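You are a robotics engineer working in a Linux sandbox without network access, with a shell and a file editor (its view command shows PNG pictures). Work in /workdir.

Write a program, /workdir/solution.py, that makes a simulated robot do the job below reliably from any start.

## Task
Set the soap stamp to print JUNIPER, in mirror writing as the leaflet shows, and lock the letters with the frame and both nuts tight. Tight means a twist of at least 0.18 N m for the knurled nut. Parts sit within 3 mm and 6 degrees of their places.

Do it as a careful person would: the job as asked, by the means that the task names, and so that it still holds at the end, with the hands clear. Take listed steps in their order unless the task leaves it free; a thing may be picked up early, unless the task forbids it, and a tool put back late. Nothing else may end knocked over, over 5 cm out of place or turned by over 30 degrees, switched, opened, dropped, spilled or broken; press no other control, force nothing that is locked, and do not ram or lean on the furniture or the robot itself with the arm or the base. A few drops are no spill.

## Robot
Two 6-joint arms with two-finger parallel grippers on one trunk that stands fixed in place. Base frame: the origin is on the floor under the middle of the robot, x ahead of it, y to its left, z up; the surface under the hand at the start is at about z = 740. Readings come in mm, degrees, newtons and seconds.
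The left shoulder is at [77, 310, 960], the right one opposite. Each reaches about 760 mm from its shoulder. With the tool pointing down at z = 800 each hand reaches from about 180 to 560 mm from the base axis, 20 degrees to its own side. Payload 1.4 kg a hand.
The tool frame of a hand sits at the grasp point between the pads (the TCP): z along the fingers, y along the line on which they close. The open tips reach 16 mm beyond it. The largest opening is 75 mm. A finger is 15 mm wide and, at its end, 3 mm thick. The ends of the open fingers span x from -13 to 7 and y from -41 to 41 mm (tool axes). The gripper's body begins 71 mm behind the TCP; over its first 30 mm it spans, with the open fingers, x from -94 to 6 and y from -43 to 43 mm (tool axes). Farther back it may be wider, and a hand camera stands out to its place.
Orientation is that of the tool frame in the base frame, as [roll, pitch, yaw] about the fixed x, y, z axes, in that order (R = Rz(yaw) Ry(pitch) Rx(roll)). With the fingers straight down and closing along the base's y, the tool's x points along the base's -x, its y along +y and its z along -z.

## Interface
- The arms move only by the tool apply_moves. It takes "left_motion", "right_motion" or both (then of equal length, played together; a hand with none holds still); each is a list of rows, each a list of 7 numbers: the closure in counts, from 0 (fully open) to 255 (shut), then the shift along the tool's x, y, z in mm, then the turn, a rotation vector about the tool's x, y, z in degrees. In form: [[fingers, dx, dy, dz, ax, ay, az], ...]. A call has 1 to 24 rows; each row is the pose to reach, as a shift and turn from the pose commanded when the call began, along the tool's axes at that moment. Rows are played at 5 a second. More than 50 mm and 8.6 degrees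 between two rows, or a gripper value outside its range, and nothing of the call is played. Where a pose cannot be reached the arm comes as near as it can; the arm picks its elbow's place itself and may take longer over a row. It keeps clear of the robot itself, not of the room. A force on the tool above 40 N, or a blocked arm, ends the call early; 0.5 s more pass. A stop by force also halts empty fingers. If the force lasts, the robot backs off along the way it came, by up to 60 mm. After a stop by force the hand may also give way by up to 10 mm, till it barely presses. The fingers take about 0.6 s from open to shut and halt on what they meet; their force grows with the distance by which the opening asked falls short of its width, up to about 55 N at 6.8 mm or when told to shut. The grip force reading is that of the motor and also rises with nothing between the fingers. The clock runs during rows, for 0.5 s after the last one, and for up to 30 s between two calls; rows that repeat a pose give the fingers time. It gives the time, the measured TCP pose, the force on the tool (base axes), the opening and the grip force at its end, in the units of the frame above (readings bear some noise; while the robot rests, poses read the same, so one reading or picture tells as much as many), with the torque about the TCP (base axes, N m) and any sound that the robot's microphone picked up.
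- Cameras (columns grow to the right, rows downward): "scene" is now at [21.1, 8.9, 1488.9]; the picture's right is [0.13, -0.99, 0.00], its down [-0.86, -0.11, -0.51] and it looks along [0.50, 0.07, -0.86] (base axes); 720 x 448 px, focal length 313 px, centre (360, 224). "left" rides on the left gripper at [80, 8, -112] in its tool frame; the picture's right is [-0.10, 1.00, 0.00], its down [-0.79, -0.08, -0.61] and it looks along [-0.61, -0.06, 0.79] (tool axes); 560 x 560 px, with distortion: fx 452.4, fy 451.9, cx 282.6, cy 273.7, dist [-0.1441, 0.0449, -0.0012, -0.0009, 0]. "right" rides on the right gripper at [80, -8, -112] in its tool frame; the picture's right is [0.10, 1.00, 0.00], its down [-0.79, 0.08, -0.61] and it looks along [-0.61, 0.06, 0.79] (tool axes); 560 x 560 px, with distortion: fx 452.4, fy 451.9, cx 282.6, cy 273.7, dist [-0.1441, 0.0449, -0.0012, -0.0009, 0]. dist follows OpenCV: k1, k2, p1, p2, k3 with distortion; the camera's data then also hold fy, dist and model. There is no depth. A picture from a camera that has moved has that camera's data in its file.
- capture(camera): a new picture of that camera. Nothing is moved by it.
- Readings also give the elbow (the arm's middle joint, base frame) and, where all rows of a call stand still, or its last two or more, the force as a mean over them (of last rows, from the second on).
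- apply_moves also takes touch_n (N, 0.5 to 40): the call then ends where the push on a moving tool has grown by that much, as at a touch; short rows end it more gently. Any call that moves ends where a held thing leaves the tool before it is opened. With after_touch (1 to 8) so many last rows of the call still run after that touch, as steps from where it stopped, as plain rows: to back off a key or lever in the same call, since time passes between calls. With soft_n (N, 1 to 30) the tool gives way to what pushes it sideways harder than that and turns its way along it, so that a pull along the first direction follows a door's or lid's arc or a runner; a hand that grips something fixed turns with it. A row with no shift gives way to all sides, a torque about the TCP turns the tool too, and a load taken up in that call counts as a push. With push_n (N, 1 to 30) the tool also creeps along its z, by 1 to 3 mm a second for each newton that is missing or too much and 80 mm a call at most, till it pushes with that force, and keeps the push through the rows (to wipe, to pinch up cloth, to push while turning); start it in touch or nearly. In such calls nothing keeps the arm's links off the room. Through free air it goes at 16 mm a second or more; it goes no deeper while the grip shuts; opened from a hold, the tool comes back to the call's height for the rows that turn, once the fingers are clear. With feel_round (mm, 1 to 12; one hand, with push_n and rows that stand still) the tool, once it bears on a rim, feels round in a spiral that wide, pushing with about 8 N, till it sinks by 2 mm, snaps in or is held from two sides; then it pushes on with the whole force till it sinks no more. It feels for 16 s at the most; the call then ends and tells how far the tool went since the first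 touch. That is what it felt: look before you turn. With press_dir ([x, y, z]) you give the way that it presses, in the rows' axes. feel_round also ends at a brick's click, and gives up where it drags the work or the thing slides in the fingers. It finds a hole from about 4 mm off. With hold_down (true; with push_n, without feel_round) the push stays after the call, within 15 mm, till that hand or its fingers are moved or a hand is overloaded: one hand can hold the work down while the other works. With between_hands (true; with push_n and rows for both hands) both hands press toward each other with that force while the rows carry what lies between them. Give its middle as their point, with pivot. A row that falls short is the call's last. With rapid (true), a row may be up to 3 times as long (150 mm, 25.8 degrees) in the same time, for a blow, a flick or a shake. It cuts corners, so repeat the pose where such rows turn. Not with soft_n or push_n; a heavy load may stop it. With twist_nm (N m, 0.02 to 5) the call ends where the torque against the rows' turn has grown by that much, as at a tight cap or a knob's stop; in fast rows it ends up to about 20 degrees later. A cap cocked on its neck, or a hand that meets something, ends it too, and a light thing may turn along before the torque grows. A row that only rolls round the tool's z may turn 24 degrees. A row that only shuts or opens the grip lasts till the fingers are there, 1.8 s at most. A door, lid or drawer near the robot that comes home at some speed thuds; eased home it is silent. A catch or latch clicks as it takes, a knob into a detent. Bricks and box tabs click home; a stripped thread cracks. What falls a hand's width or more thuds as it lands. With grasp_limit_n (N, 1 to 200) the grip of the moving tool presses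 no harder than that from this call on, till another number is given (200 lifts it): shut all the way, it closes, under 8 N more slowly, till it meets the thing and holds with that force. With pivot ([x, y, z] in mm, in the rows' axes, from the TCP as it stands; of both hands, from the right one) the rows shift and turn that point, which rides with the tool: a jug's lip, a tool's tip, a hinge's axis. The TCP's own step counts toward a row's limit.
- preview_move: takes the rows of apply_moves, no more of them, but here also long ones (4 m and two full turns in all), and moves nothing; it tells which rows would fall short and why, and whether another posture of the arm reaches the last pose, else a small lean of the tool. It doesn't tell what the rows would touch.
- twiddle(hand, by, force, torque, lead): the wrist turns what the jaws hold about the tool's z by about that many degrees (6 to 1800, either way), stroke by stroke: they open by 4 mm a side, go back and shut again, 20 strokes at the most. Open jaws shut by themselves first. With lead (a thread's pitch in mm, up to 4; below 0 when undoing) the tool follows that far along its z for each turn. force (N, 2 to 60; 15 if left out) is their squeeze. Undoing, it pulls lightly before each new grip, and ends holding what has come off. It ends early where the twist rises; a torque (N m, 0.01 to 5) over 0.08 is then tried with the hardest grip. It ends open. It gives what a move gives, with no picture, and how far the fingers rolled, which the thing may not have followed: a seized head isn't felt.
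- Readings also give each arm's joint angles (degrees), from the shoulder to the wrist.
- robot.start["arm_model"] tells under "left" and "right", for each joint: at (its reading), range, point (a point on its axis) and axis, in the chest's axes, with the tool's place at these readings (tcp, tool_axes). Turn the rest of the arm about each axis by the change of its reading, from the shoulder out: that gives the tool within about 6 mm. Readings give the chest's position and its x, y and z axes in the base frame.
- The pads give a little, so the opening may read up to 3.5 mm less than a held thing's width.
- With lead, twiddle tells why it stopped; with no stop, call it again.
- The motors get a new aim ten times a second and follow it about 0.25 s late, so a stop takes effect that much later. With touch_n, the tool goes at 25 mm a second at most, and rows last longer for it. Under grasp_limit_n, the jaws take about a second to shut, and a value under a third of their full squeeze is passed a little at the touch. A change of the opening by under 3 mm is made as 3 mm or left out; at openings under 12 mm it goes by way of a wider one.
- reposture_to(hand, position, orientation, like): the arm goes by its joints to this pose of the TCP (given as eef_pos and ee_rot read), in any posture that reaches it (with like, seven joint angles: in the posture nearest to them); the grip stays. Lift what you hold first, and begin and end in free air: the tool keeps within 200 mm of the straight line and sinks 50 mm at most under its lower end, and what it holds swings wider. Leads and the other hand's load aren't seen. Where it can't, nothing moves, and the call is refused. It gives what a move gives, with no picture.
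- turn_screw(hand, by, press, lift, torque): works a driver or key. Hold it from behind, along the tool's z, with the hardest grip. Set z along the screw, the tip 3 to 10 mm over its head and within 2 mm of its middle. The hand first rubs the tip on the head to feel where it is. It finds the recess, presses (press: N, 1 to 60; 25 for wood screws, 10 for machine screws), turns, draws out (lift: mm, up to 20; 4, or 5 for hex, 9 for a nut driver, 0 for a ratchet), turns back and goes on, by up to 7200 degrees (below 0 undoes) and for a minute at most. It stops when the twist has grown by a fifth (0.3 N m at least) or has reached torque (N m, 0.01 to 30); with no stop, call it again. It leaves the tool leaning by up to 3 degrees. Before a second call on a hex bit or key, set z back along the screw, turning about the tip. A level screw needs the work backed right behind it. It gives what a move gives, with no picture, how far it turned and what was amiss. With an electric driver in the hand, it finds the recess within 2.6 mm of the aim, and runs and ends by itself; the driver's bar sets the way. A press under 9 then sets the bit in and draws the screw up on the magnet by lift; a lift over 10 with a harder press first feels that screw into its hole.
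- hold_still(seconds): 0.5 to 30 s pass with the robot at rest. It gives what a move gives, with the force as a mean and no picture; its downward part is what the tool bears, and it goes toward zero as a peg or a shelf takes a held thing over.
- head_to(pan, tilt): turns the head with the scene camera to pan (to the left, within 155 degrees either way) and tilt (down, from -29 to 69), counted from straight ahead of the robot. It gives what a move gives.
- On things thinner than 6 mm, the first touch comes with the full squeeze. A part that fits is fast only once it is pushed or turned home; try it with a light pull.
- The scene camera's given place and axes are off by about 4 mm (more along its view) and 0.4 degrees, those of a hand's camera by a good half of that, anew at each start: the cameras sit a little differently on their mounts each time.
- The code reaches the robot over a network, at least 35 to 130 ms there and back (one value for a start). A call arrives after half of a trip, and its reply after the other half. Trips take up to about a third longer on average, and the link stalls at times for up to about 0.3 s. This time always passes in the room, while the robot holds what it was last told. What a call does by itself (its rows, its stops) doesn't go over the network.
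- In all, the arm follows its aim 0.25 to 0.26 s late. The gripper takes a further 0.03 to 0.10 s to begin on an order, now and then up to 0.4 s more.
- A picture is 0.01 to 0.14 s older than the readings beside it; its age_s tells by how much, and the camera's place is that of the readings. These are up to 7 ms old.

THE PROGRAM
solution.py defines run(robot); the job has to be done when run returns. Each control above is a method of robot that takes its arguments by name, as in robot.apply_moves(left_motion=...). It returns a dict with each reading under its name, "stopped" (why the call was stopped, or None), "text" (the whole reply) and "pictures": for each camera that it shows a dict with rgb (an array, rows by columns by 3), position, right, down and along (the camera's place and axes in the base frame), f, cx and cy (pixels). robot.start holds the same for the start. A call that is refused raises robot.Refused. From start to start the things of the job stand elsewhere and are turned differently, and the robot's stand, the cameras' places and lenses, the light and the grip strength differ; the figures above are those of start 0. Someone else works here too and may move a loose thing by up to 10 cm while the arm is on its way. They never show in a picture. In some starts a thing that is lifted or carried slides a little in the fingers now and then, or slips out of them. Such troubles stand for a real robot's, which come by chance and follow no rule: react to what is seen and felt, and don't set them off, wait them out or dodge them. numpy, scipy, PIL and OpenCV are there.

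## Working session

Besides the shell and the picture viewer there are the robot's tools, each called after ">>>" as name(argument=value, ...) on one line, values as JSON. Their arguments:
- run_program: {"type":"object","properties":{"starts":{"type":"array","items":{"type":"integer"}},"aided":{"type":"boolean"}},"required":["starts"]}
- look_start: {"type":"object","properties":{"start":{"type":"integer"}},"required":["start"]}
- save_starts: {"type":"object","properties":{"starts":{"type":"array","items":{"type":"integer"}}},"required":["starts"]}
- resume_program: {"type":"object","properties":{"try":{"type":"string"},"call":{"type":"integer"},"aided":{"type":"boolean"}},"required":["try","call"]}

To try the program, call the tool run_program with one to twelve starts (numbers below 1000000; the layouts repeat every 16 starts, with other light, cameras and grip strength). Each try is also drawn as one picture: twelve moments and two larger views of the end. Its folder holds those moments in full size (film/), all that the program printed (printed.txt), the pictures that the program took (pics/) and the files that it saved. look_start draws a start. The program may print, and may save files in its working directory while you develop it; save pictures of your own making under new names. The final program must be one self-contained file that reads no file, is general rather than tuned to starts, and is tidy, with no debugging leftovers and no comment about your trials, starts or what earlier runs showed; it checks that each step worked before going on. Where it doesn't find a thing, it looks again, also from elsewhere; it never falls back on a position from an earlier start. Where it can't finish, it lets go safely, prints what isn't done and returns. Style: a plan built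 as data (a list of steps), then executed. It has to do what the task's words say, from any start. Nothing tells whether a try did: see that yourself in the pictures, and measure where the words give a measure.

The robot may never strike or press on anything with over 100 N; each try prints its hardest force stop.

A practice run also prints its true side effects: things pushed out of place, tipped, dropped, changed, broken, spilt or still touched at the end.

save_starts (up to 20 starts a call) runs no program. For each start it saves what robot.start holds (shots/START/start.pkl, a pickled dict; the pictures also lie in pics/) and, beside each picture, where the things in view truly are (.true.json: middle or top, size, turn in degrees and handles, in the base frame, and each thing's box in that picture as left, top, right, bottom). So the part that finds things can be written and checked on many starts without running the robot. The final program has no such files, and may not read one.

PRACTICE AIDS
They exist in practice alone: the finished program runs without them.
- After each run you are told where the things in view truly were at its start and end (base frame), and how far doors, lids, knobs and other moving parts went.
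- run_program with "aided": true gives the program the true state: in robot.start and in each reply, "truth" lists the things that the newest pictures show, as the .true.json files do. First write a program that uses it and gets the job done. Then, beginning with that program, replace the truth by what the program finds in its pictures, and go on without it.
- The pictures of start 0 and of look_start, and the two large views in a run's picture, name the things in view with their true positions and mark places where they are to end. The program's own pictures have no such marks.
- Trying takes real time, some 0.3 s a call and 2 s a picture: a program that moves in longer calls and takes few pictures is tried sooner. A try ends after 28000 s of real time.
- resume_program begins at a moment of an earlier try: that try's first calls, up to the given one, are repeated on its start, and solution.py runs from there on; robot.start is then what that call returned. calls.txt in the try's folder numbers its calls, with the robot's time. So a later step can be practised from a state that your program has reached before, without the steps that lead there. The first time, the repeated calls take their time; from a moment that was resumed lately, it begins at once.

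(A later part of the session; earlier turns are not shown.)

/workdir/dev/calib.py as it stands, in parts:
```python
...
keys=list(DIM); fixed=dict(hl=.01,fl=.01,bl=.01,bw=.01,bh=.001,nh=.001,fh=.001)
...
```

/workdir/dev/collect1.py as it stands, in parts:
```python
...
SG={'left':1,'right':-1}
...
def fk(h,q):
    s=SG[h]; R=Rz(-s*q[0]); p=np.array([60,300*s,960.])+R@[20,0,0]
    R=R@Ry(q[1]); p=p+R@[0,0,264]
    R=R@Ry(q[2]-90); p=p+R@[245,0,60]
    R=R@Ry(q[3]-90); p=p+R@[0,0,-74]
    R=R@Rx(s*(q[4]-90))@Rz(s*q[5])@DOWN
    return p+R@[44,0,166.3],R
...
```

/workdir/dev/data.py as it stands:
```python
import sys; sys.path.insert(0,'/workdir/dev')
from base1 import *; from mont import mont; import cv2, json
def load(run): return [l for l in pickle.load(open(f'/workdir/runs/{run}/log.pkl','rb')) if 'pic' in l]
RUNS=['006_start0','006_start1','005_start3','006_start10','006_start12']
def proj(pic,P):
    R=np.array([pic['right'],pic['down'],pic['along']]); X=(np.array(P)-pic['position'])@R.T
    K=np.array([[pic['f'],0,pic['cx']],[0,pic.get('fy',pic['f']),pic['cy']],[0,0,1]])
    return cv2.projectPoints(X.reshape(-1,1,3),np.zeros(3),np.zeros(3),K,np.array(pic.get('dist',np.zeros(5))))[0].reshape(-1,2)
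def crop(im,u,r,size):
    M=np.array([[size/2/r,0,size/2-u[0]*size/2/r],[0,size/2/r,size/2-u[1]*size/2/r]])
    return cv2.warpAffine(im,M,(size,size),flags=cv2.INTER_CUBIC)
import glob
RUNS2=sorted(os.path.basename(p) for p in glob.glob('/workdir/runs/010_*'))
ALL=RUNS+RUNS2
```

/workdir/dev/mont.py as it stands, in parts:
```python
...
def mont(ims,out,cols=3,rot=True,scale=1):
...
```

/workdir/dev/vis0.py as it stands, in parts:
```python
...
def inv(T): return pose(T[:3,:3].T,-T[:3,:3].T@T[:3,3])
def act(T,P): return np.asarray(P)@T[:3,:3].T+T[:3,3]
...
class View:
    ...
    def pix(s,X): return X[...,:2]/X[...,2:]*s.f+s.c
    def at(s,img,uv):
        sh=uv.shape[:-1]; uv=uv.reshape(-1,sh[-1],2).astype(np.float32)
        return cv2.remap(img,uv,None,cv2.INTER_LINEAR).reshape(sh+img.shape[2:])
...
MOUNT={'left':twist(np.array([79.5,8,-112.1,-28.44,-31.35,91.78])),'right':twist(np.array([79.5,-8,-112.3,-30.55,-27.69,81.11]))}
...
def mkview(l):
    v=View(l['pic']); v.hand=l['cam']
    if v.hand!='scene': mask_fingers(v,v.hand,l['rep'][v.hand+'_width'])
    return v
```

View /workdir/tmp/m.png

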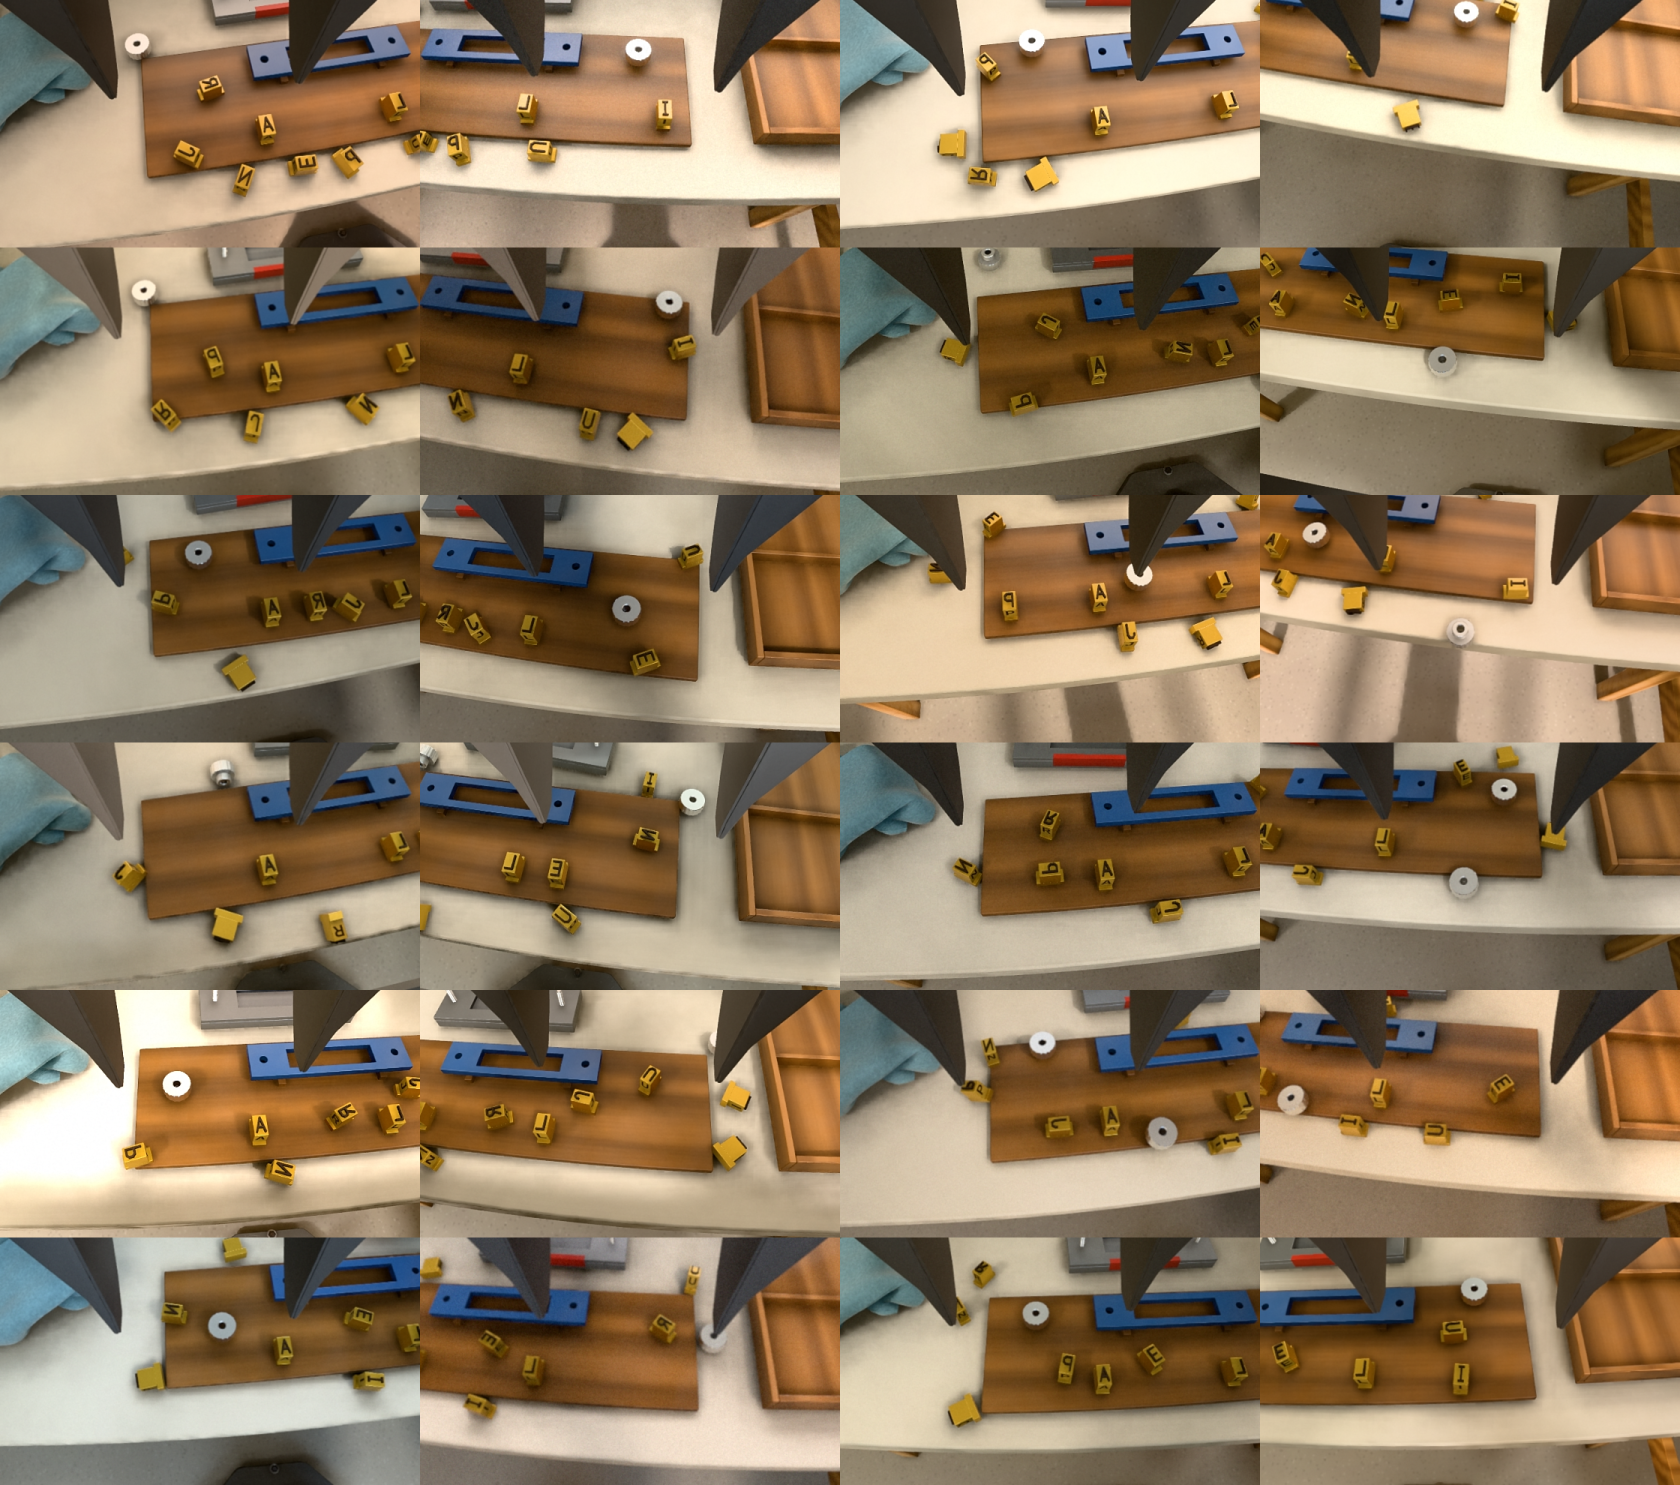

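```bash
cd /workdir; python3 -c "
import sys; sys.path.insert(0,'dev')
from vis0 import *
ims=[]
for r,k in [('010_start11',0),('010_start15',0),('010_start5',0),('010_start7',1),('010_start25',1),('010_start13',0)]:
    L=[l for l in load(r) if l['tag']=='survey']
    l=(L[0],[l for l in L if l['cam']=='right'][0])[k]
    im=l['pic']['rgb'][:330]; ims.append(im[...,::-1])
    R,G,Bl=cv2.split(cv2.GaussianBlur(im.astype(np.float32),(0,0),.8))
    f=np.log((G+8)**2/(R+8)/(Bl+8)); ims.append(cv2.applyColorMap((f/1.5*255).clip(0,255).astype(np.uint8),cv2.COLORMAP_TURBO))
    f=(2*G-R-Bl)/(R+G+30); ims.append(cv2.applyColorMap(((f+.1)/.5*255).clip(0,255).astype(np.uint8),cv2.COLORMAP_TURBO))
    f=(G-Bl)/(R-Bl+20); ims.append(cv2.applyColorMap((f*255).clip(0,255).astype(np.uint8),cv2.COLORMAP_TURBO))
mont(ims,'tmp/m.png',4,True,.75)
"
```

```text
(no output)
```

View /workdir/tmp/m.png

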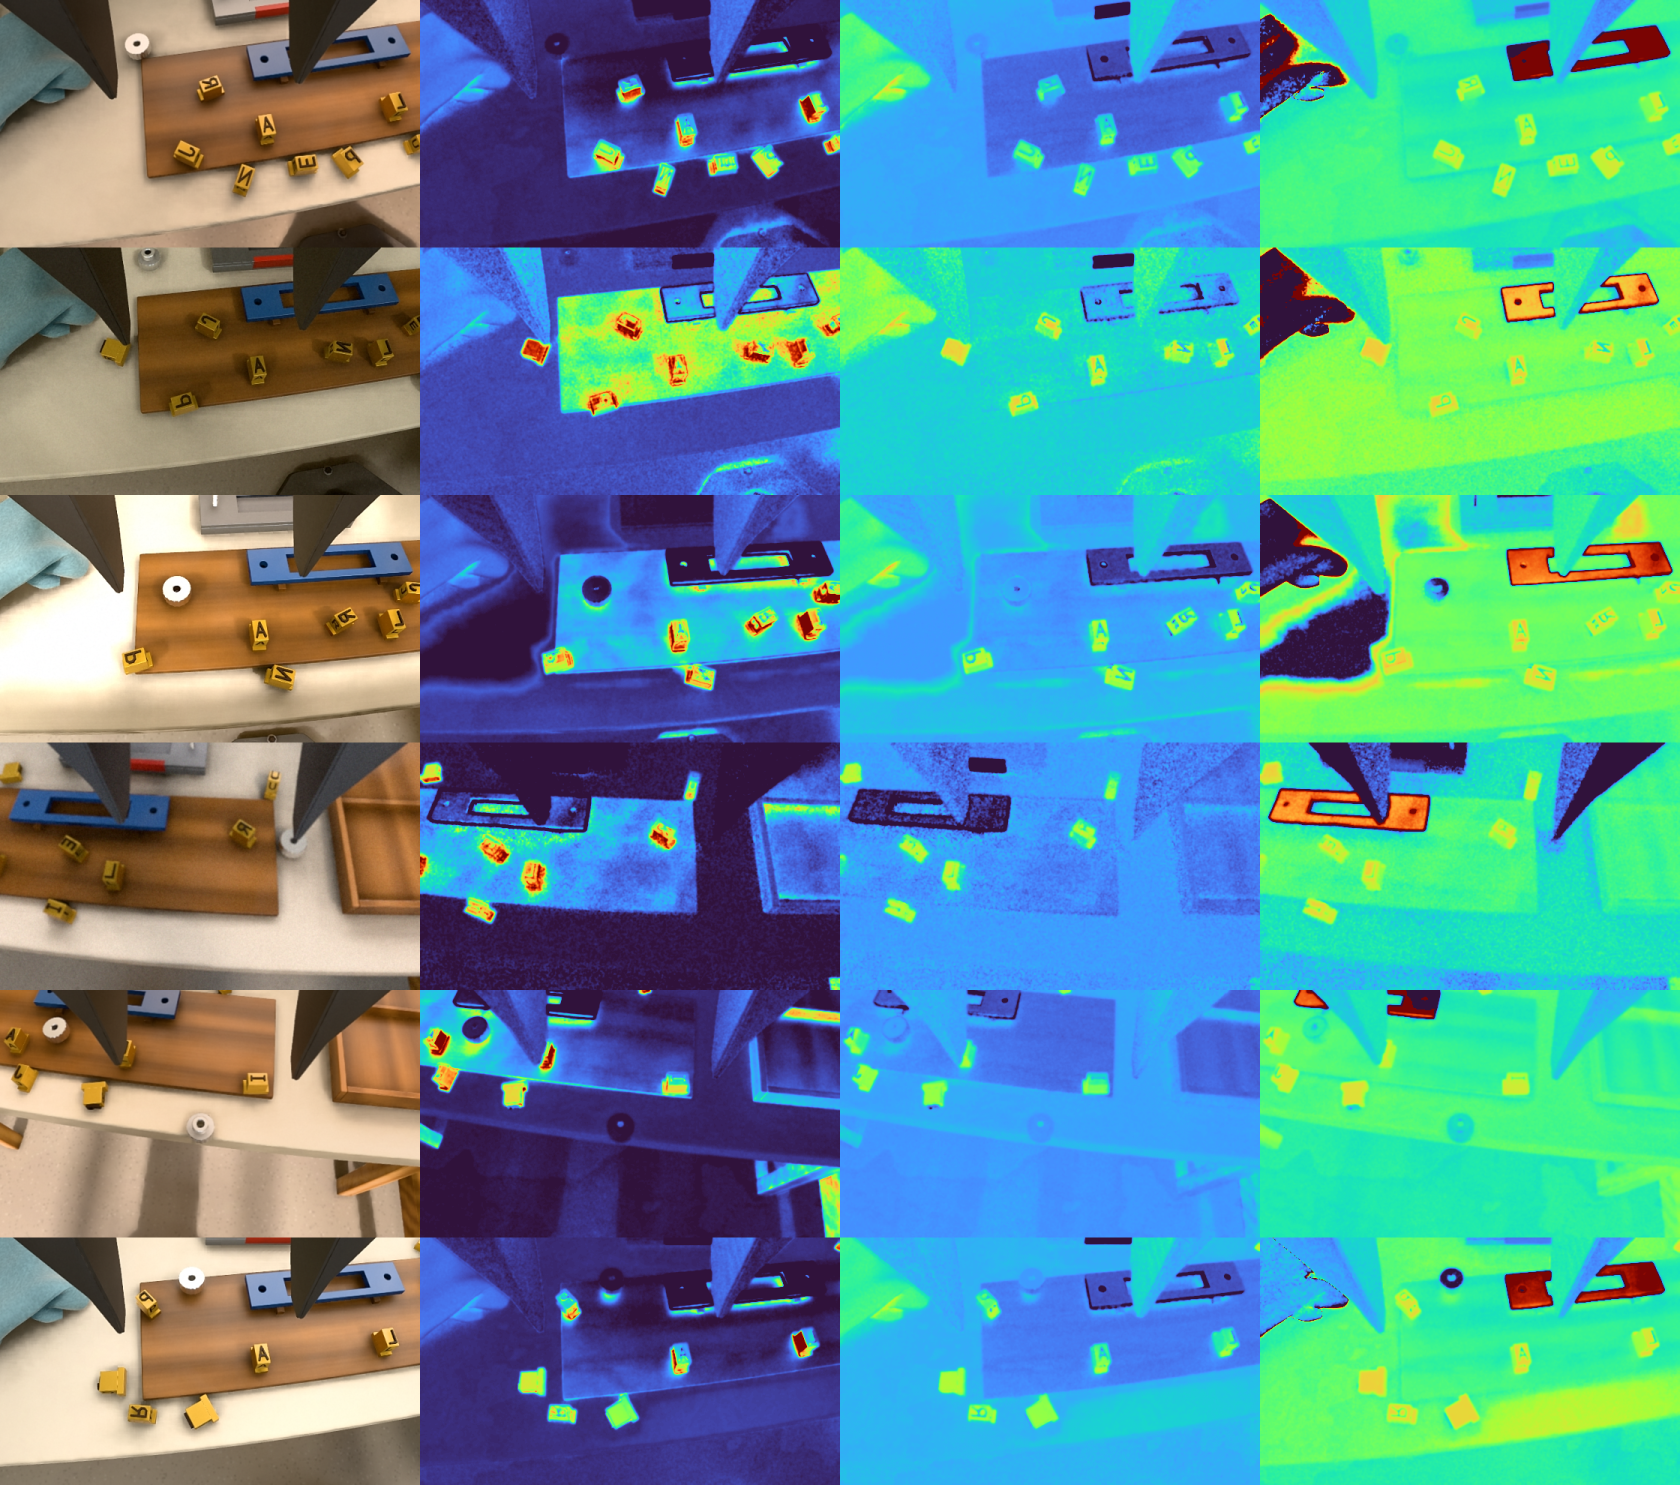

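```bash
cd /workdir; cat dev/calib.py | head -70; python3 -c "
import pickle; C=pickle.load(open('tmp/calib.pkl','rb')); print(C.keys()); print({k:round(v,2) for k,v in C['d'].items()} if 'd' in C else ''); print(C['views'][5].keys())"
```

```text
from vis0 import *
import scipy.sparse as sp
MK=dict(holder=holder,frame=frame,board=board,letter=letter,nut=nut)
views=[];objs=[]
d=dict(DIM); SH={k:f(d) for k,f in MK.items()}
for run in RUNS:
    L=load(run); T={}
    for l in L:
        for t in l['truth']+l.get('truth0',[]): T[(t['name'],round(t['centre'][1]/20) if 'nut' in t['name'] else 0)]=t
    O=[]
    for t in T.values():
        k=[k for k in MK if k in t['name'] and 'sign' not in t['name']]
        if k and t['tilt']==0:
            T0=pose(Rz(t['yaw']),[*t['centre'][:2],t['foot_top_z'][0]])
            O.append(dict(k=k[0],T=T0,T0=T0,name=t['name'],run=run,i=len(objs)+len(O)))
    objs+=O
    for i,l in enumerate(L):
        if l['cam']=='scene' or l['tag'] in('park','shut'): continue
        v=mkview(l); v.run=run; v.i=i; v.O=O; v.tag=l['tag']
        X=[];Dd=[]
        for o in O:
            To=inv(v.T)@o['T']; P,D,ok=visible(v,SH[o['k']],To); X.append(act(To,P[ok])); Dd.append(D[ok]@To[:3,:3].T)
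        X=np.vstack(X);Dd=np.vstack(Dd)
        if len(X)<200: continue
        u=shift(v,X[::2],Dd[::2]); a=X[::2]/np.linalg.norm(X[::2],axis=1)[:,None]; b=np.c_[(u-v.c)/v.f,np.ones(len(u))]; b/=np.linalg.norm(b,axis=1)[:,None]
        M=pose(Rot.align_vectors(b,a)[0].as_matrix())
        for sig in[6,6,4,4,3,2,2,1.5,1.5,1,1]:
            Y=act(M,X); n=normals(v,Y,Dd@M[:3,:3].T); r,w=match(v,v.pix(Y),n,sig); J=jac(v,Y,n,0)
            M=twist(np.linalg.solve(J.T@(J*w[:,None])+np.eye(6)*.3*sig**2,J.T@(w*r)))@M
        v.W=v.T@inv(M); v.q=w.mean()
        del v.ch; v.rgb=v.rgb.astype(np.uint8)
        if v.q>.2: views.append(v)
print(len(views),np.sort([v.q for v in views]).round(2))
keys=list(DIM); fixed=dict(hl=.01,fl=.01,bl=.01,bw=.01,bh=.001,nh=.001,fh=.001)
N=6*len(views)+6*len(objs)+len(keys); oo=6*len(views); od=oo+6*len(objs)
for it,sig in enumerate([3,3,2.5,2,2,1.5,1.5,1.2,1,1,1,1,1,1]):
    SH={k:f(d) for k,f in MK.items()}; SD={k:{} for k in MK}
    for j,key in enumerate(keys):
        for k,f in MK.items():
            s2=f({**d,key:d[key]+.01})
            if np.abs(np.array(s2.P)-SH[k].P).max()>0: SD[k][j]=s2
    H=np.zeros((N,N));g=np.zeros(N);e=[]
    for a,v in enumerate(views):
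        v.H=np.zeros((6,6)); ws=[]
        for o in v.O:
            To=inv(v.W)@o['T']; P,D,ok=visible(v,SH[o['k']],To)
            if ok.sum()<10: continue
            X=act(To,P[ok]); n=normals(v,X,D[ok]@To[:3,:3].T); r,w=match(v,v.pix(X),n,sig); J=jac(v,X,n,0)
            go=J[:,:3]@To[:3,:3]; Jo=np.c_[go,np.cross(P[ok],go)*np.pi/180]
            eye=inv(To)[:3,3]; Jd=[(go*(s2.points(eye)[0][ok]-P[ok])).sum(1)/.01 for s2 in SD[o['k']].values()]
            idx=np.r_[6*a+np.arange(6),oo+6*o['i']+np.arange(6),od+np.array(list(SD[o['k']]))]
            v.H+=J.T@(J*w[:,None]); ws.append(w)
            J=np.c_[J,Jo,np.array(Jd).T]; H[np.ix_(idx,idx)]+=J.T@(J*w[:,None]); g[idx]+=J.T@(w*r); e.append([(w*r*r).sum(),w.sum(),len(w)])
        H[6*a:6*a+6,6*a:6*a+6]+=np.eye(6)*.1; v.q=np.concatenate(ws).mean()
    for o in objs:
        i=oo+6*o['i']+np.arange(6); w=1/np.array([.3,.3,.05,.02,.02,.3])**2*4; H[i,i]+=w; g[i]-=w*untwist(inv(o['T0'])@o['T'])
    for j,k in enumerate(keys):
        w=1/fixed.get(k,2)**2; H[od+j,od+j]+=w; g[od+j]-=w*(d[k]-DIM[k])
    x=np.linalg.solve(H,g)
    for a,v in enumerate(views): v.W=v.W@inv(twist(x[6*a:6*a+6]))
    for o in objs: o['T']=o['T']@twist(x[oo+6*o['i']:][:6])
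    for j,k in enumerate(keys): d[k]+=x[od+j]
    e=np.sum(e,0); print(it,np.sqrt(e[0]/e[1]),e[1]/e[2])
print({k:round(float(x),2) for k,x in d.items()})
pickle.dump(dict(d=d,objs=objs,views=[dict(run=v.run,i=v.i,hand=v.hand,T=v.T,W=v.W,H=v.H,q=v.q,tag=v.tag) for v in views]),open('/workdir/tmp/calib.pkl','wb'))
mont([draw(v,[(SH[o['k']],inv(v.W)@o['T']) for o in v.O],1.5)[:680] for v in [v for v in views if v.tag=='holder'][2:10:2]],'/workdir/tmp/m.png',2)
dict_keys(['d', 'objs', 'views'])
{'hl': np.float64(170.0), 'hw': np.float64(56.25), 'hh': np.float64(19.05), 'pl': np.float64(87.15), 'pw': np.float64(25.15), 'pd': np.float64(4.58), 'rl': np.float64(80.16), 'rw': np.float64(6.07), 'ro': np.float64(0.31), 'rh': np.float64(19.46), 'sx': np.float64(68.0), 'sr': np.float64(2.05), 'sh': np.float64(41.4), 'fl': np.float64(164.0), 'fw': np.float64(35.94), 'fh': np.float64(8.0), 'wl': np.float64(88.43), 'ww': np.float64(20.63), 'fr': np.float64(3.67), 'fx': np.float64(68.15), 'bl': np.float64(380.01), 'bw': np.float64(119.93), 'bh': np.float64(8.0), 'lw': np.float64(11.77), 'll': np.float64(23.88), 'lf': np.float64(5.59), 'lb': np.float64(17.9), 'lh': np.float64(21.56), 'nr': np.float64(12.56), 'nh': np.float64(20.0), 'nc': np.float64(8.42), 'ncr': np.float64(6.41), 'nhr': np.float64(3.25)}
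dict_keys(['run', 'i', 'hand', 'T', 'W', 'H', 'q', 'tag'])
```

```bash
cd /workdir; cat > dev/glyph0.py <<'E'
from vis0 import *
C=pickle.load(open('/workdir/tmp/calib.pkl','rb'))
top={};front={};S=10
for run in RUNS:
    L=load(run)
    for w in C['views']:
        if w['run']!=run or w['q']<.55: continue
        v=mkview(L[w['i']])
        for o in C['objs']:
            if o['run']!=run or o['k']!='letter': continue
            T=inv(w['W'])@o['T']; eye=inv(T)[:3,3]-[0,0,20]; d=np.linalg.norm(eye); e=eye/d; ch=o['name'][7].upper()
            if d>260: continue
            X,Y=np.meshgrid(np.arange(-9,9,1/S),np.arange(12,-12,-1/S))
            for store,P,ok in((top,np.stack([X,Y,0*X+25],-1),e[2]>.7),(front,np.stack([X,0*X-9,Y+14],-1),e[1]<-.3)):
                if not ok: continue
                u=v.pix(act(T,P))
                if v.at(v.free,u).min()<1: continue
                im=v.at(v.rgb,u); store.setdefault(ch,[]).append((im/np.percentile(im[60:-60,40:-40,0],90)*200,e,d))
def grid(im):
    im=np.ascontiguousarray(im.clip(0,255).astype(np.uint8)[...,::-1])
    for x in range(10,180,20):
        for y in range(0,240,20): cv2.circle(im,(x,y),1,(0,0,255) if x==90 or y==120 else (255,255,255),-1)
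    return im
CH='JUNIPERAL'
print({c:(len(top.get(c,[])),len(front.get(c,[]))) for c in CH})
ims=[grid(max(top[c],key=lambda t:t[1][2])[0]) for c in CH]+[grid(np.percentile([t[0] for t in top[c]],80,axis=0)) for c in CH]+[grid(np.mean([t[0] for t in front[c]],0)) if c in front else np.zeros((240,180,3),np.uint8) for c in CH]
mont(ims,'/workdir/tmp/m.png',9,False)
E
cd dev; python3 glyph0.py
```

```text
{'J': (16, 6), 'U': (18, 6), 'N': (12, 2), 'I': (21, 7), 'P': (6, 0), 'E': (17, 4), 'R': (15, 1), 'A': (29, 10), 'L': (22, 11)}
```

View /workdir/tmp/m.png

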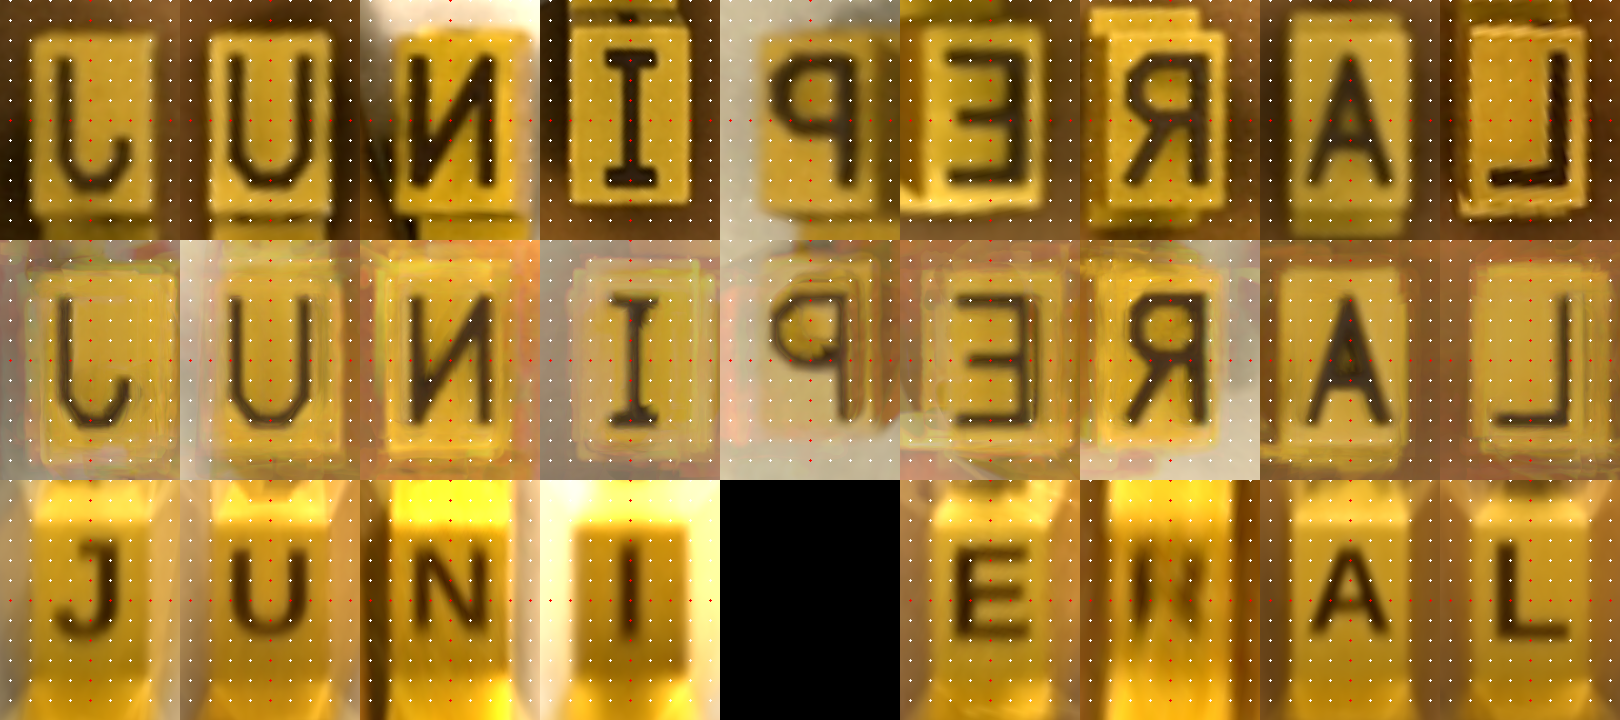

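```bash
mkdir -p /workdir/src; cd /workdir/src
cat > 10_geometry.py <<'E'
"""Sets the soap stamp to JUNIPER and locks it with the frame and both nuts.

Lengths are in mm and angles in degrees. A pose is a 4 x 4 matrix, in the base frame unless its name says otherwise.
"""
import itertools
import math
from dataclasses import dataclass, field

import cv2
import numpy as np
from numpy.lib.stride_tricks import sliding_window_view
from numpy.linalg import inv, norm
from scipy import sparse
from scipy.optimize import linear_sum_assignment
from scipy.spatial.transform import Rotation

WORD = 'JUNIPER'
TABLE_Z = 740.0


# ---------------------------------------------------------------------------------------------------- geometry

def pose(rotation=np.eye(3), place=(0, 0, 0)):
    rotation, place = np.asarray(rotation, float), np.asarray(place, float)
    T = np.zeros(np.broadcast_shapes(rotation.shape[:-2], place.shape[:-1]) + (4, 4))
    T[..., :3, :3], T[..., :3, 3], T[..., 3, 3] = rotation, place, 1
    return T


def shift(x=0.0, y=0.0, z=0.0):
    return pose(place=np.stack(np.broadcast_arrays(x, y, z), -1))


def turn(axis, degrees):
    i, j = {'x': (1, 2), 'y': (2, 0), 'z': (0, 1)}[axis]
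    angle = np.radians(degrees)
    T = np.zeros(np.shape(angle) + (4, 4)) + np.eye(4)
    T[..., i, i] = T[..., j, j] = np.cos(angle)
    T[..., j, i] = np.sin(angle)
    T[..., i, j] = -T[..., j, i]
    return T


def twist(x):
    """The pose with shift x[:3] and rotation vector x[3:]."""
    return pose(cv2.Rodrigues(np.radians(np.asarray(x[3:], float)))[0], x[:3])


def untwist(T):
    return np.r_[T[:3, 3], Rotation.from_matrix(T[:3, :3]).as_rotvec(degrees=True)]


def origin(T):
    return T[..., :3, 3]


def act(T, points):
    """One point or rows of points, carried by one pose or by each of a stack of poses."""
    points = np.asarray(points, float)
    if points.ndim == 1:
        return T[..., :3, :3] @ points + origin(T)
    return points @ np.swapaxes(T[..., :3, :3], -1, -2) + origin(T)[..., None, :]


def about(point, T):
    return shift(*point) @ T @ shift(*-np.asarray(point, float))


def unit(v):
    return v / (norm(v, axis=-1, keepdims=True) + 1e-12)


def tilt_of(T):
    return np.degrees(np.arccos(np.clip(T[..., 2, 2], -1, 1)))


def swing(a, b):
    """The least rotation that takes direction a to direction b."""
    return pose(Rotation.align_vectors([b], [a])[0].as_matrix())


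def pairs(first, second):
    """Every product of a pose of the first stack with one of the second."""
    return (np.reshape(first, (-1, 1, 4, 4)) @ np.reshape(second, (1, -1, 4, 4))).reshape(-1, 4, 4)


def grid(*axes):
    return np.stack(np.meshgrid(*axes, indexing='ij'), -1).reshape(-1, len(axes)).astype(float)


# -------------------------------------------------------------------------------------------------- kinematics

SIDES = {'left': 1, 'right': -1}
JOINT_LOW = np.array([-148., -88, 17, -88, 2, -118])
JOINT_HIGH = np.array([173., 118, 150, 88, 178, 118])
UPPER_ARM, FOREARM, ELBOW_BEND = 264.0, math.hypot(245, 60), math.degrees(math.atan2(60, 245))
SHOULDER_OFFSET, WRIST_LINK, WRIST_TO_TOOL = 20.0, 74.0, np.array([44, 0, 166.3])
DOWN = turn('y', 180)
CAMERA_MOUNT = {'left': twist([79.5, 8, -112.1, -28.44, -31.35, 91.78]),
                'right': twist([79.5, -8, -112.3, -30.55, -27.69, 81.11])}


def shoulder(side):
    return np.array([60., 300 * SIDES[side], 960])


def tool_pose(side, q, stretch=(0, 0)):
    s = SIDES[side]
    upper, fore, wrist = np.radians([q[1], q[1] + q[2] - ELBOW_BEND, q[1] + q[2] + q[3]])
    lengths, angles = np.array([UPPER_ARM + stretch[0], FOREARM + stretch[1], WRIST_LINK]), [upper, fore, wrist]
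    return (shift(*shoulder(side)) @ turn('z', -s * q[0])
            @ shift(SHOULDER_OFFSET + lengths @ np.sin(angles), 0, lengths @ np.cos(angles))
            @ turn('y', q[1] + q[2] + q[3] - 180) @ turn('x', s * (q[4] - 90)) @ turn('z', s * q[5])
            @ DOWN @ shift(*WRIST_TO_TOOL))


def joint_angles(side, T):
    """The six joint angles for one tool pose or a stack of them; NaN where it is too far."""
    s = SIDES[side]
    wrist = act(T, -WRIST_TO_TOOL) - shoulder(side)
    heading = np.arctan2(wrist[..., 1], wrist[..., 0])
    M = turn('z', -np.degrees(heading)) @ T @ DOWN
    pitch = np.arctan2(M[..., 0, 2], M[..., 2, 2])
    out = np.hypot(wrist[..., 0], wrist[..., 1]) - SHOULDER_OFFSET + WRIST_LINK * np.sin(pitch)
    up = wrist[..., 2] + WRIST_LINK * np.cos(pitch)
    cosine = (out ** 2 + up ** 2 - UPPER_ARM ** 2 - FOREARM ** 2) / (2 * UPPER_ARM * FOREARM)
    elbow = np.arccos(np.where(abs(cosine) <= 1, cosine, np.nan))
    lift = np.arctan2(out, up) - np.arctan2(FOREARM * np.sin(elbow), UPPER_ARM + FOREARM * np.cos(elbow))
    elbow = elbow + math.radians(ELBOW_BEND)
    return np.degrees(np.stack([-s * heading, lift, elbow, pitch + np.pi - lift - elbow,
                                np.pi / 2 - s * np.arcsin(np.clip(M[..., 1, 2], -1, 1)),
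                                s * np.arctan2(M[..., 1, 0], M[..., 1, 1])], -1))
E
cat > 20_shapes.py <<'E'
# ------------------------------------------------------------------------------------------------------ shapes

class Shape:
    """A rigid part made of boxes and upright posts, with the edges and colours that a camera sees of it."""

    def __init__(self, spacing, middle):
        self.spacing, self.middle = spacing, np.array([0., 0, middle])
        self.boxes, self.posts = [], []
        self.edges = np.zeros((0, 6))
        self.paints = {}

    def line(self, a, b):
        a, b = np.array(a, float), np.array(b, float)
        count = max(1, round(norm(b - a) / self.spacing))
        points = a + np.outer((np.arange(count) + .75) / (count + .5), b - a)
        self.edges = np.vstack([self.edges, np.c_[points, np.tile((b - a) / count, (count, 1))]])

    def loop(self, corners):
        for a, b in zip(corners, corners[1:] + corners[:1]):
            self.line(a, b)

    def rectangle(self, x, y0, y1, z):
        self.loop([(-x, y0, z), (x, y0, z), (x, y1, z), (-x, y1, z)])

    def cage(self, x, y, z0, z1):
        for z in (z0, z1):
            self.rectangle(x, -y, y, z)
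        for a, b in grid([-x, x], [-y, y]):
            self.line((a, b, z0), (a, b, z1))

    def ring(self, x, z, radius):
        count = max(10, round(2 * np.pi * radius / self.spacing))
        spokes = turn('z', np.arange(count) * 360 / count)
        along = spokes[:, :3, 1] * 2 * np.pi * radius / count
        self.edges = np.vstack([self.edges, np.c_[act(spokes, (radius, 0, z)) + (x, 0, 0), along]])

    def box(self, x0, x1, y0, y1, z0, z1):
        self.boxes.append((np.array([x0, y0, z0], np.float32), np.array([x1, y1, z1], np.float32)))
        return self

    def walls(self, x, y, inner_x, inner_y, z0, z1):
        self.box(-x, -inner_x, -y, y, z0, z1).box(inner_x, x, -y, y, z0, z1)
        self.box(-x, x, -y, -inner_y, z0, z1).box(-x, x, inner_y, y, z0, z1)

    def paint(self, colour, points, area):
        """Spots of a colour on one face; area is that face's outward normal times its size."""
        spots = np.c_[points, np.tile(np.divide(area, len(points)), (len(points), 1))]
        self.paints[colour] = np.vstack([self.paints.get(colour, np.zeros((0, 6))), spots])

    def corners(self):
        spokes = turn('z', np.arange(0, 360, 22.5))[:, :3, 0]
        return np.vstack([grid(*zip(low, high)) for low, high in self.boxes]
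                         + [spokes * r + (x, 0, z) for x, z0, z1, r in self.posts for z in (z0, z1)])

    def distance(self, points):
        """Signed distance from the surface."""
        over = [abs(points - (low + high) / 2) - (high - low) / 2 for low, high in self.boxes]
        over += [np.stack([np.hypot(points[..., 0] - x, points[..., 1]) - r,
                           abs(points[..., 2] - (z0 + z1) / 2) - (z1 - z0) / 2], -1) for x, z0, z1, r in self.posts]
        return np.min([norm(np.maximum(o, 0), axis=-1) + np.minimum(o.max(-1), 0) for o in over], 0)

    def hides(self, points, eyes):
        """Whether the part stands between each eye and each point."""
        points = np.moveaxis(points.astype(np.float32), -1, 0)
        rays = [e[:, None] - p + 1e-4 for e, p in zip(eyes.astype(np.float32).T, points)]
        skin = .12

        def slab(axis, low, high):
            a, b = (low + skin - points[axis]) / rays[axis], (high - skin - points[axis]) / rays[axis]
            return np.minimum(a, b), np.maximum(a, b)

        def tube(x, radius):
            square = rays[0] ** 2 + rays[1] ** 2
            mid = -((points[0] - x) * rays[0] + points[1] * rays[1]) / square
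            half = mid ** 2 - ((points[0] - x) ** 2 + points[1] ** 2 - (radius - skin) ** 2) / square
            return mid - np.sqrt(np.maximum(half, 0)), mid + np.sqrt(np.maximum(half, 0))

        def crossed(spans):
            enter, leave = 0, 1
            for a, b in spans:
                enter, leave = np.maximum(enter, a), np.minimum(leave, b)
            return enter < leave

        hidden = np.zeros(rays[0].shape, bool)
        for low, high in self.boxes:
            hidden |= crossed(slab(k, low[k], high[k]) for k in range(3))
        for x, z0, z1, radius in self.posts:
            hidden |= crossed([slab(2, z0, z1), tube(x, radius)])
        return hidden

    def outline(self, eyes):
        """Edge pieces (middle, extent) seen from each eye, with the index of that eye."""
        pieces = [np.broadcast_to(self.edges, (len(eyes),) + self.edges.shape)]
        for x, z0, z1, radius in self.posts:
            count = max(3, round((z1 - z0) / self.spacing))
            toward = np.arctan2(eyes[:, 1], eyes[:, 0] - x)
            aside = np.arccos(np.minimum(1, radius / np.hypot(eyes[:, 0] - x, eyes[:, 1])))
            for sign, part in grid([-1, 1], (np.arange(count) + .75) / (count + .5)):
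                piece = np.tile([x, 0, z0 + part * (z1 - z0), 0, 0, (z1 - z0) / count], (len(eyes), 1))
                piece[:, :2] += radius * np.c_[np.cos(toward + sign * aside), np.sin(toward + sign * aside)]
                pieces.append(piece[:, None])
        pieces = np.concatenate(pieces, 1)
        which, index = np.nonzero(~self.hides(pieces[..., :3], eyes))
        return pieces[which, index], which


BOARD_HALF, BOARD_TOP, RAIL_TOP = np.array([190., 60]), 8.0, 15.0
HOLDER_TOP, POCKET_FLOOR, POCKET_HALF = 19.0, 14.0, np.array([43.6, 12.6])
STUD_X, STUD_TOP, LETTER_PITCH = 68.0, 41.0, 12.3
FRAME_THICKNESS, NUT_RADIUS, NUT_HEIGHT = 8.0, 12.7, 20.0


def board_shape():
    shape, (x, y) = Shape(6, BOARD_TOP), BOARD_HALF
    shape.box(-x, x, -y, y, 0, BOARD_TOP).cage(x, y, 0, BOARD_TOP)
    shape.paint('wood', grid(np.linspace(2 - x, x - 2, 20), np.linspace(2 - y, y - 2, 6), [BOARD_TOP]), (0, 0, 8000))
    return shape


def holder_shape():
    shape = Shape(4, HOLDER_TOP)
    shape.box(-85, 85, -28, 28, 0, POCKET_FLOOR).walls(85, 28, *POCKET_HALF, 0, HOLDER_TOP)
    shape.cage(85, 28.1, 0, HOLDER_TOP)
    shape.edges = shape.edges[(abs(shape.edges[:, :3] - (0, -28, HOLDER_TOP)) > (40, 1, 1)).any(1)]
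    shape.rectangle(40, -28.4, -22, HOLDER_TOP + .4)
    shape.cage(*POCKET_HALF, POCKET_FLOOR, HOLDER_TOP)
    shape.posts += [(x, HOLDER_TOP, STUD_TOP, 2.6) for x in (-STUD_X, STUD_X)]
    shape.paint('red', grid(np.linspace(-38, 38, 20), [-25], [HOLDER_TOP + .4]), (0, 0, 2000))
    return shape


def frame_shape():
    shape = Shape(4, FRAME_THICKNESS / 2)
    shape.walls(82, 18, 44.2, 10.3, 0, FRAME_THICKNESS)
    shape.cage(82, 18, 0, FRAME_THICKNESS)
    shape.cage(44.2, 10.3, 0, FRAME_THICKNESS)
    for x in (-STUD_X, STUD_X):
        shape.ring(x, FRAME_THICKNESS, 3.7)
    shape.paint('blue', grid(np.linspace(-79, 79, 20), [-14, 14], [FRAME_THICKNESS]), (0, 0, 3000))
    return shape


def letter_shape():
    shape = Shape(3, 12.5)
    shape.box(-6, 6, -12, 12, 0, 5.7).box(-6, 6, -9, 9, 0, 21.7).box(-4, 4, -6.8, 6.8, 21, 25)
    profile = [(-12, 0), (12, 0), (12, 5.7), (9, 5.7), (9, 21.7), (-9, 21.7), (-9, 5.7), (-12, 5.7)]
    for y, z in profile:
        shape.line((-5.9, y, z), (5.9, y, z))
    for s in (-1, 1):
        shape.loop([(s * 5.9, y, z) for y, z in profile])
        shape.paint('brass', grid([s * 6], [-6, 0, 6], [8.5, 14, 19]), (s * 288, 0, 0))
        shape.paint('brass', grid([s * 6], [-9, -3, 3, 9], [3]), (s * 140, 0, 0))
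        shape.paint('brass', grid([-4, 4], [s * 9], [8.5, 14, 19]), (0, s * 192, 0))
        shape.paint('brass', grid([-3, 3], [s * 12], [3]), (0, s * 70, 0))
        shape.paint('brass', grid([-3, 3], [s * 10.5], [5.7]), (0, 0, 36))
    shape.paint('brass', grid([-3, 3], [-9, -3, 3, 9], [0]), (0, 0, -288))
    shape.paint('brass', grid([-4.5, 4.5], [-7.5, -2.5, 2.5, 7.5], [21.7]), (0, 0, 216))
    shape.paint('ink', grid([-3.2, 0, 3.2], [-6, -3, 0, 3, 6], [25]), (0, 0, 400))
    for s in (-1, 1):
        shape.paint('ink', grid([s * 4], [-5, -2.5, 0, 2.5, 5], [23.7]), (s * 150, 0, 0))
        shape.paint('ink', grid([-3, 0, 3], [s * 6.8], [23.7]), (0, s * 100, 0))
    return shape


def nut_shape():
    shape = Shape(2.2, 12)
    shape.posts += [(0, 8.3, NUT_HEIGHT, NUT_RADIUS), (0, 0, 8.3, 6.4)]
    for z, radius in [(NUT_HEIGHT, NUT_RADIUS), (8.3, NUT_RADIUS), (8.3, 6.4), (0, 6.4), (0, 3.25), (NUT_HEIGHT, 3.25)]:
        shape.ring(0, z, radius)
    spokes = turn('z', np.arange(0, 360, 30))[:, :3, 0]
    for z, rim, s in [(NUT_HEIGHT, NUT_HEIGHT, 1), (0, 8.3, -1)]:
        shape.paint('ink', spokes[::2] * 1.8 + (0, 0, z), (0, 0, s * 150))
        shape.paint('grey', spokes * 9.5 + (0, 0, rim), (0, 0, s * 450))
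    for spoke in spokes:
        shape.paint('grey', spoke * NUT_RADIUS + grid([0], [0], [11, 17]), spoke * 40)
    return shape


BOARD, HOLDER, FRAME, LETTER, NUT = board_shape(), holder_shape(), frame_shape(), letter_shape(), nut_shape()

STROKES = {
    'J': [[(.75, 1), (.75, -.75), (.3, -1.05), (-.5, -1.05), (-.95, -.72), (-.95, -.35)]],
    'U': [[(-1, 1), (-1, -.72), (-.45, -1.05), (.45, -1.05), (1, -.72), (1, 1)]],
    'N': [[(-1, -1), (-1, 1), (1, -1), (1, 1)]],
    'I': [[(0, -1), (0, 1)], [(-.6, 1), (.6, 1)], [(-.6, -1), (.6, -1)]],
    'P': [[(-1, -1), (-1, 1), (.4, 1), (1, .7), (1, .15), (.4, -.12), (-1, -.12)]],
    'E': [[(1, 1), (-1, 1), (-1, -1), (1, -1)], [(-1, 0), (.55, 0)]],
    'R': [[(-1, -1), (-1, 1), (.4, 1), (1, .72), (1, .3), (.4, 0), (-1, 0)], [(0, 0), (1.1, -1)]],
    'A': [[(-1.1, -1), (0, 1), (1.1, -1)], [(-.65, -.3), (.65, -.3)]],
    'L': [[(-1, 1), (-1, -1), (1, -1)]],
}
ALPHABET = list(STROKES)


def ink_points(char):
    """Points that fill a block's raised mirror letter and the readable label on its front."""
    def traced(strokes, size):
        nib = turn('z', np.arange(0, 360, 60))[:, :2, 0] * .5
        lines = [np.linspace(a, b, int(norm(b - a) / .4) + 2) for stroke in strokes
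                 for a, b in itertools.pairwise(np.multiply(stroke, size))]
        return np.unique((np.vstack(lines)[:, None] + nib).reshape(-1, 2) // .3, axis=0) * .3 + .15

    top = traced(STROKES[char], (-3.4, 6.1))
    label = traced(STROKES[char][:1 if char == 'I' else None], (2.7, 3.8))
    return np.vstack([np.insert(top, 2, z, axis=1) for z in np.linspace(22, 25, 5)]
                     + [np.insert(label + (0, 14.8), 1, -9, axis=1)])


INK = [ink_points(char) for char in ALPHABET]
BLANK_LETTER = Shape(3, 12.5)
BLANK_LETTER.boxes = LETTER.boxes[:2]

# Sections through a finger along the tool's z: (z, least x, greatest x, thickness).
FINGER = [(16, -5, 7, 2.5), (-5, -22, 7, 7.5), (-42, -55, 7, 25), (-58, -94, 7, 28)]
E
cat > ../build.sh <<'E'
#!/bin/bash
# build.sh [out] [extra files]
cd /workdir; out=${1:-solution.py}; shift
python3 - "$out" "$@" <<'P'
import sys,glob
parts=[open(f).read().strip('\n') for f in sorted(glob.glob('/workdir/src/[0-9]*.py'))+sys.argv[2:]]
open(sys.argv[1],'w').write('\n\n\n'.join(parts)+'\n')
P
E
chmod +x ../build.sh; cd ..; ./build.sh dev/sol.py; cd dev; python3 -c "
import time; t=time.time()
import sol,base1,numpy as np; print(time.time()-t)
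q=np.array([20,30,80,50,70,40.])
for h in sol.SIDES:
    T=sol.tool_pose(h,q); p,R=base1.fk(h,q); print(abs(T[:3,3]-p).max(),abs(T[:3,:3]-R).max(),sol.joint_angles(h,T))
t=time.time()
for i in range(1000): sol.tool_pose(h,q)
print(time.time()-t,[len(s.edges) for s in (sol.BOARD,sol.HOLDER,sol.FRAME,sol.LETTER,sol.NUT)],[len(i) for i in sol.INK])
from vis0 import *
ims=[]
for r in ['010_start2','010_start5']:
  for h in SG:
    L=load(r)
    for l in [[l for l in L if l['tag']=='survey' and l['cam']==h][1],[l for l in L if 'letter' in l['tag'] and l['cam']==h][1]]:
        v=View(l['pic']); w=l['rep'][h+'_width']
        for s in(-1,1):
            u=v.pix(act(inv(MOUNT[h]),[[0,s*(w/2+2),5]]))[0]
            ims.append(crop((v.rgb[...,::-1]/255)**.6*255,u,50,300).clip(0,255).astype(np.uint8))
mont(ims,'../tmp/m.png',4)
"
```

```text
0.37503910064697266
1.4210854715202004e-14 1.1102230246251565e-16 [20. 30. 80. 50. 70. 40.]
1.4210854715202004e-14 1.1102230246251565e-16 [20. 30. 80. 50. 70. 40.]
0.08672189712524414 [336, 384, 344, 92, 128] [1331, 1976, 2363, 1236, 1951, 1904, 2307, 1912, 1224]
```

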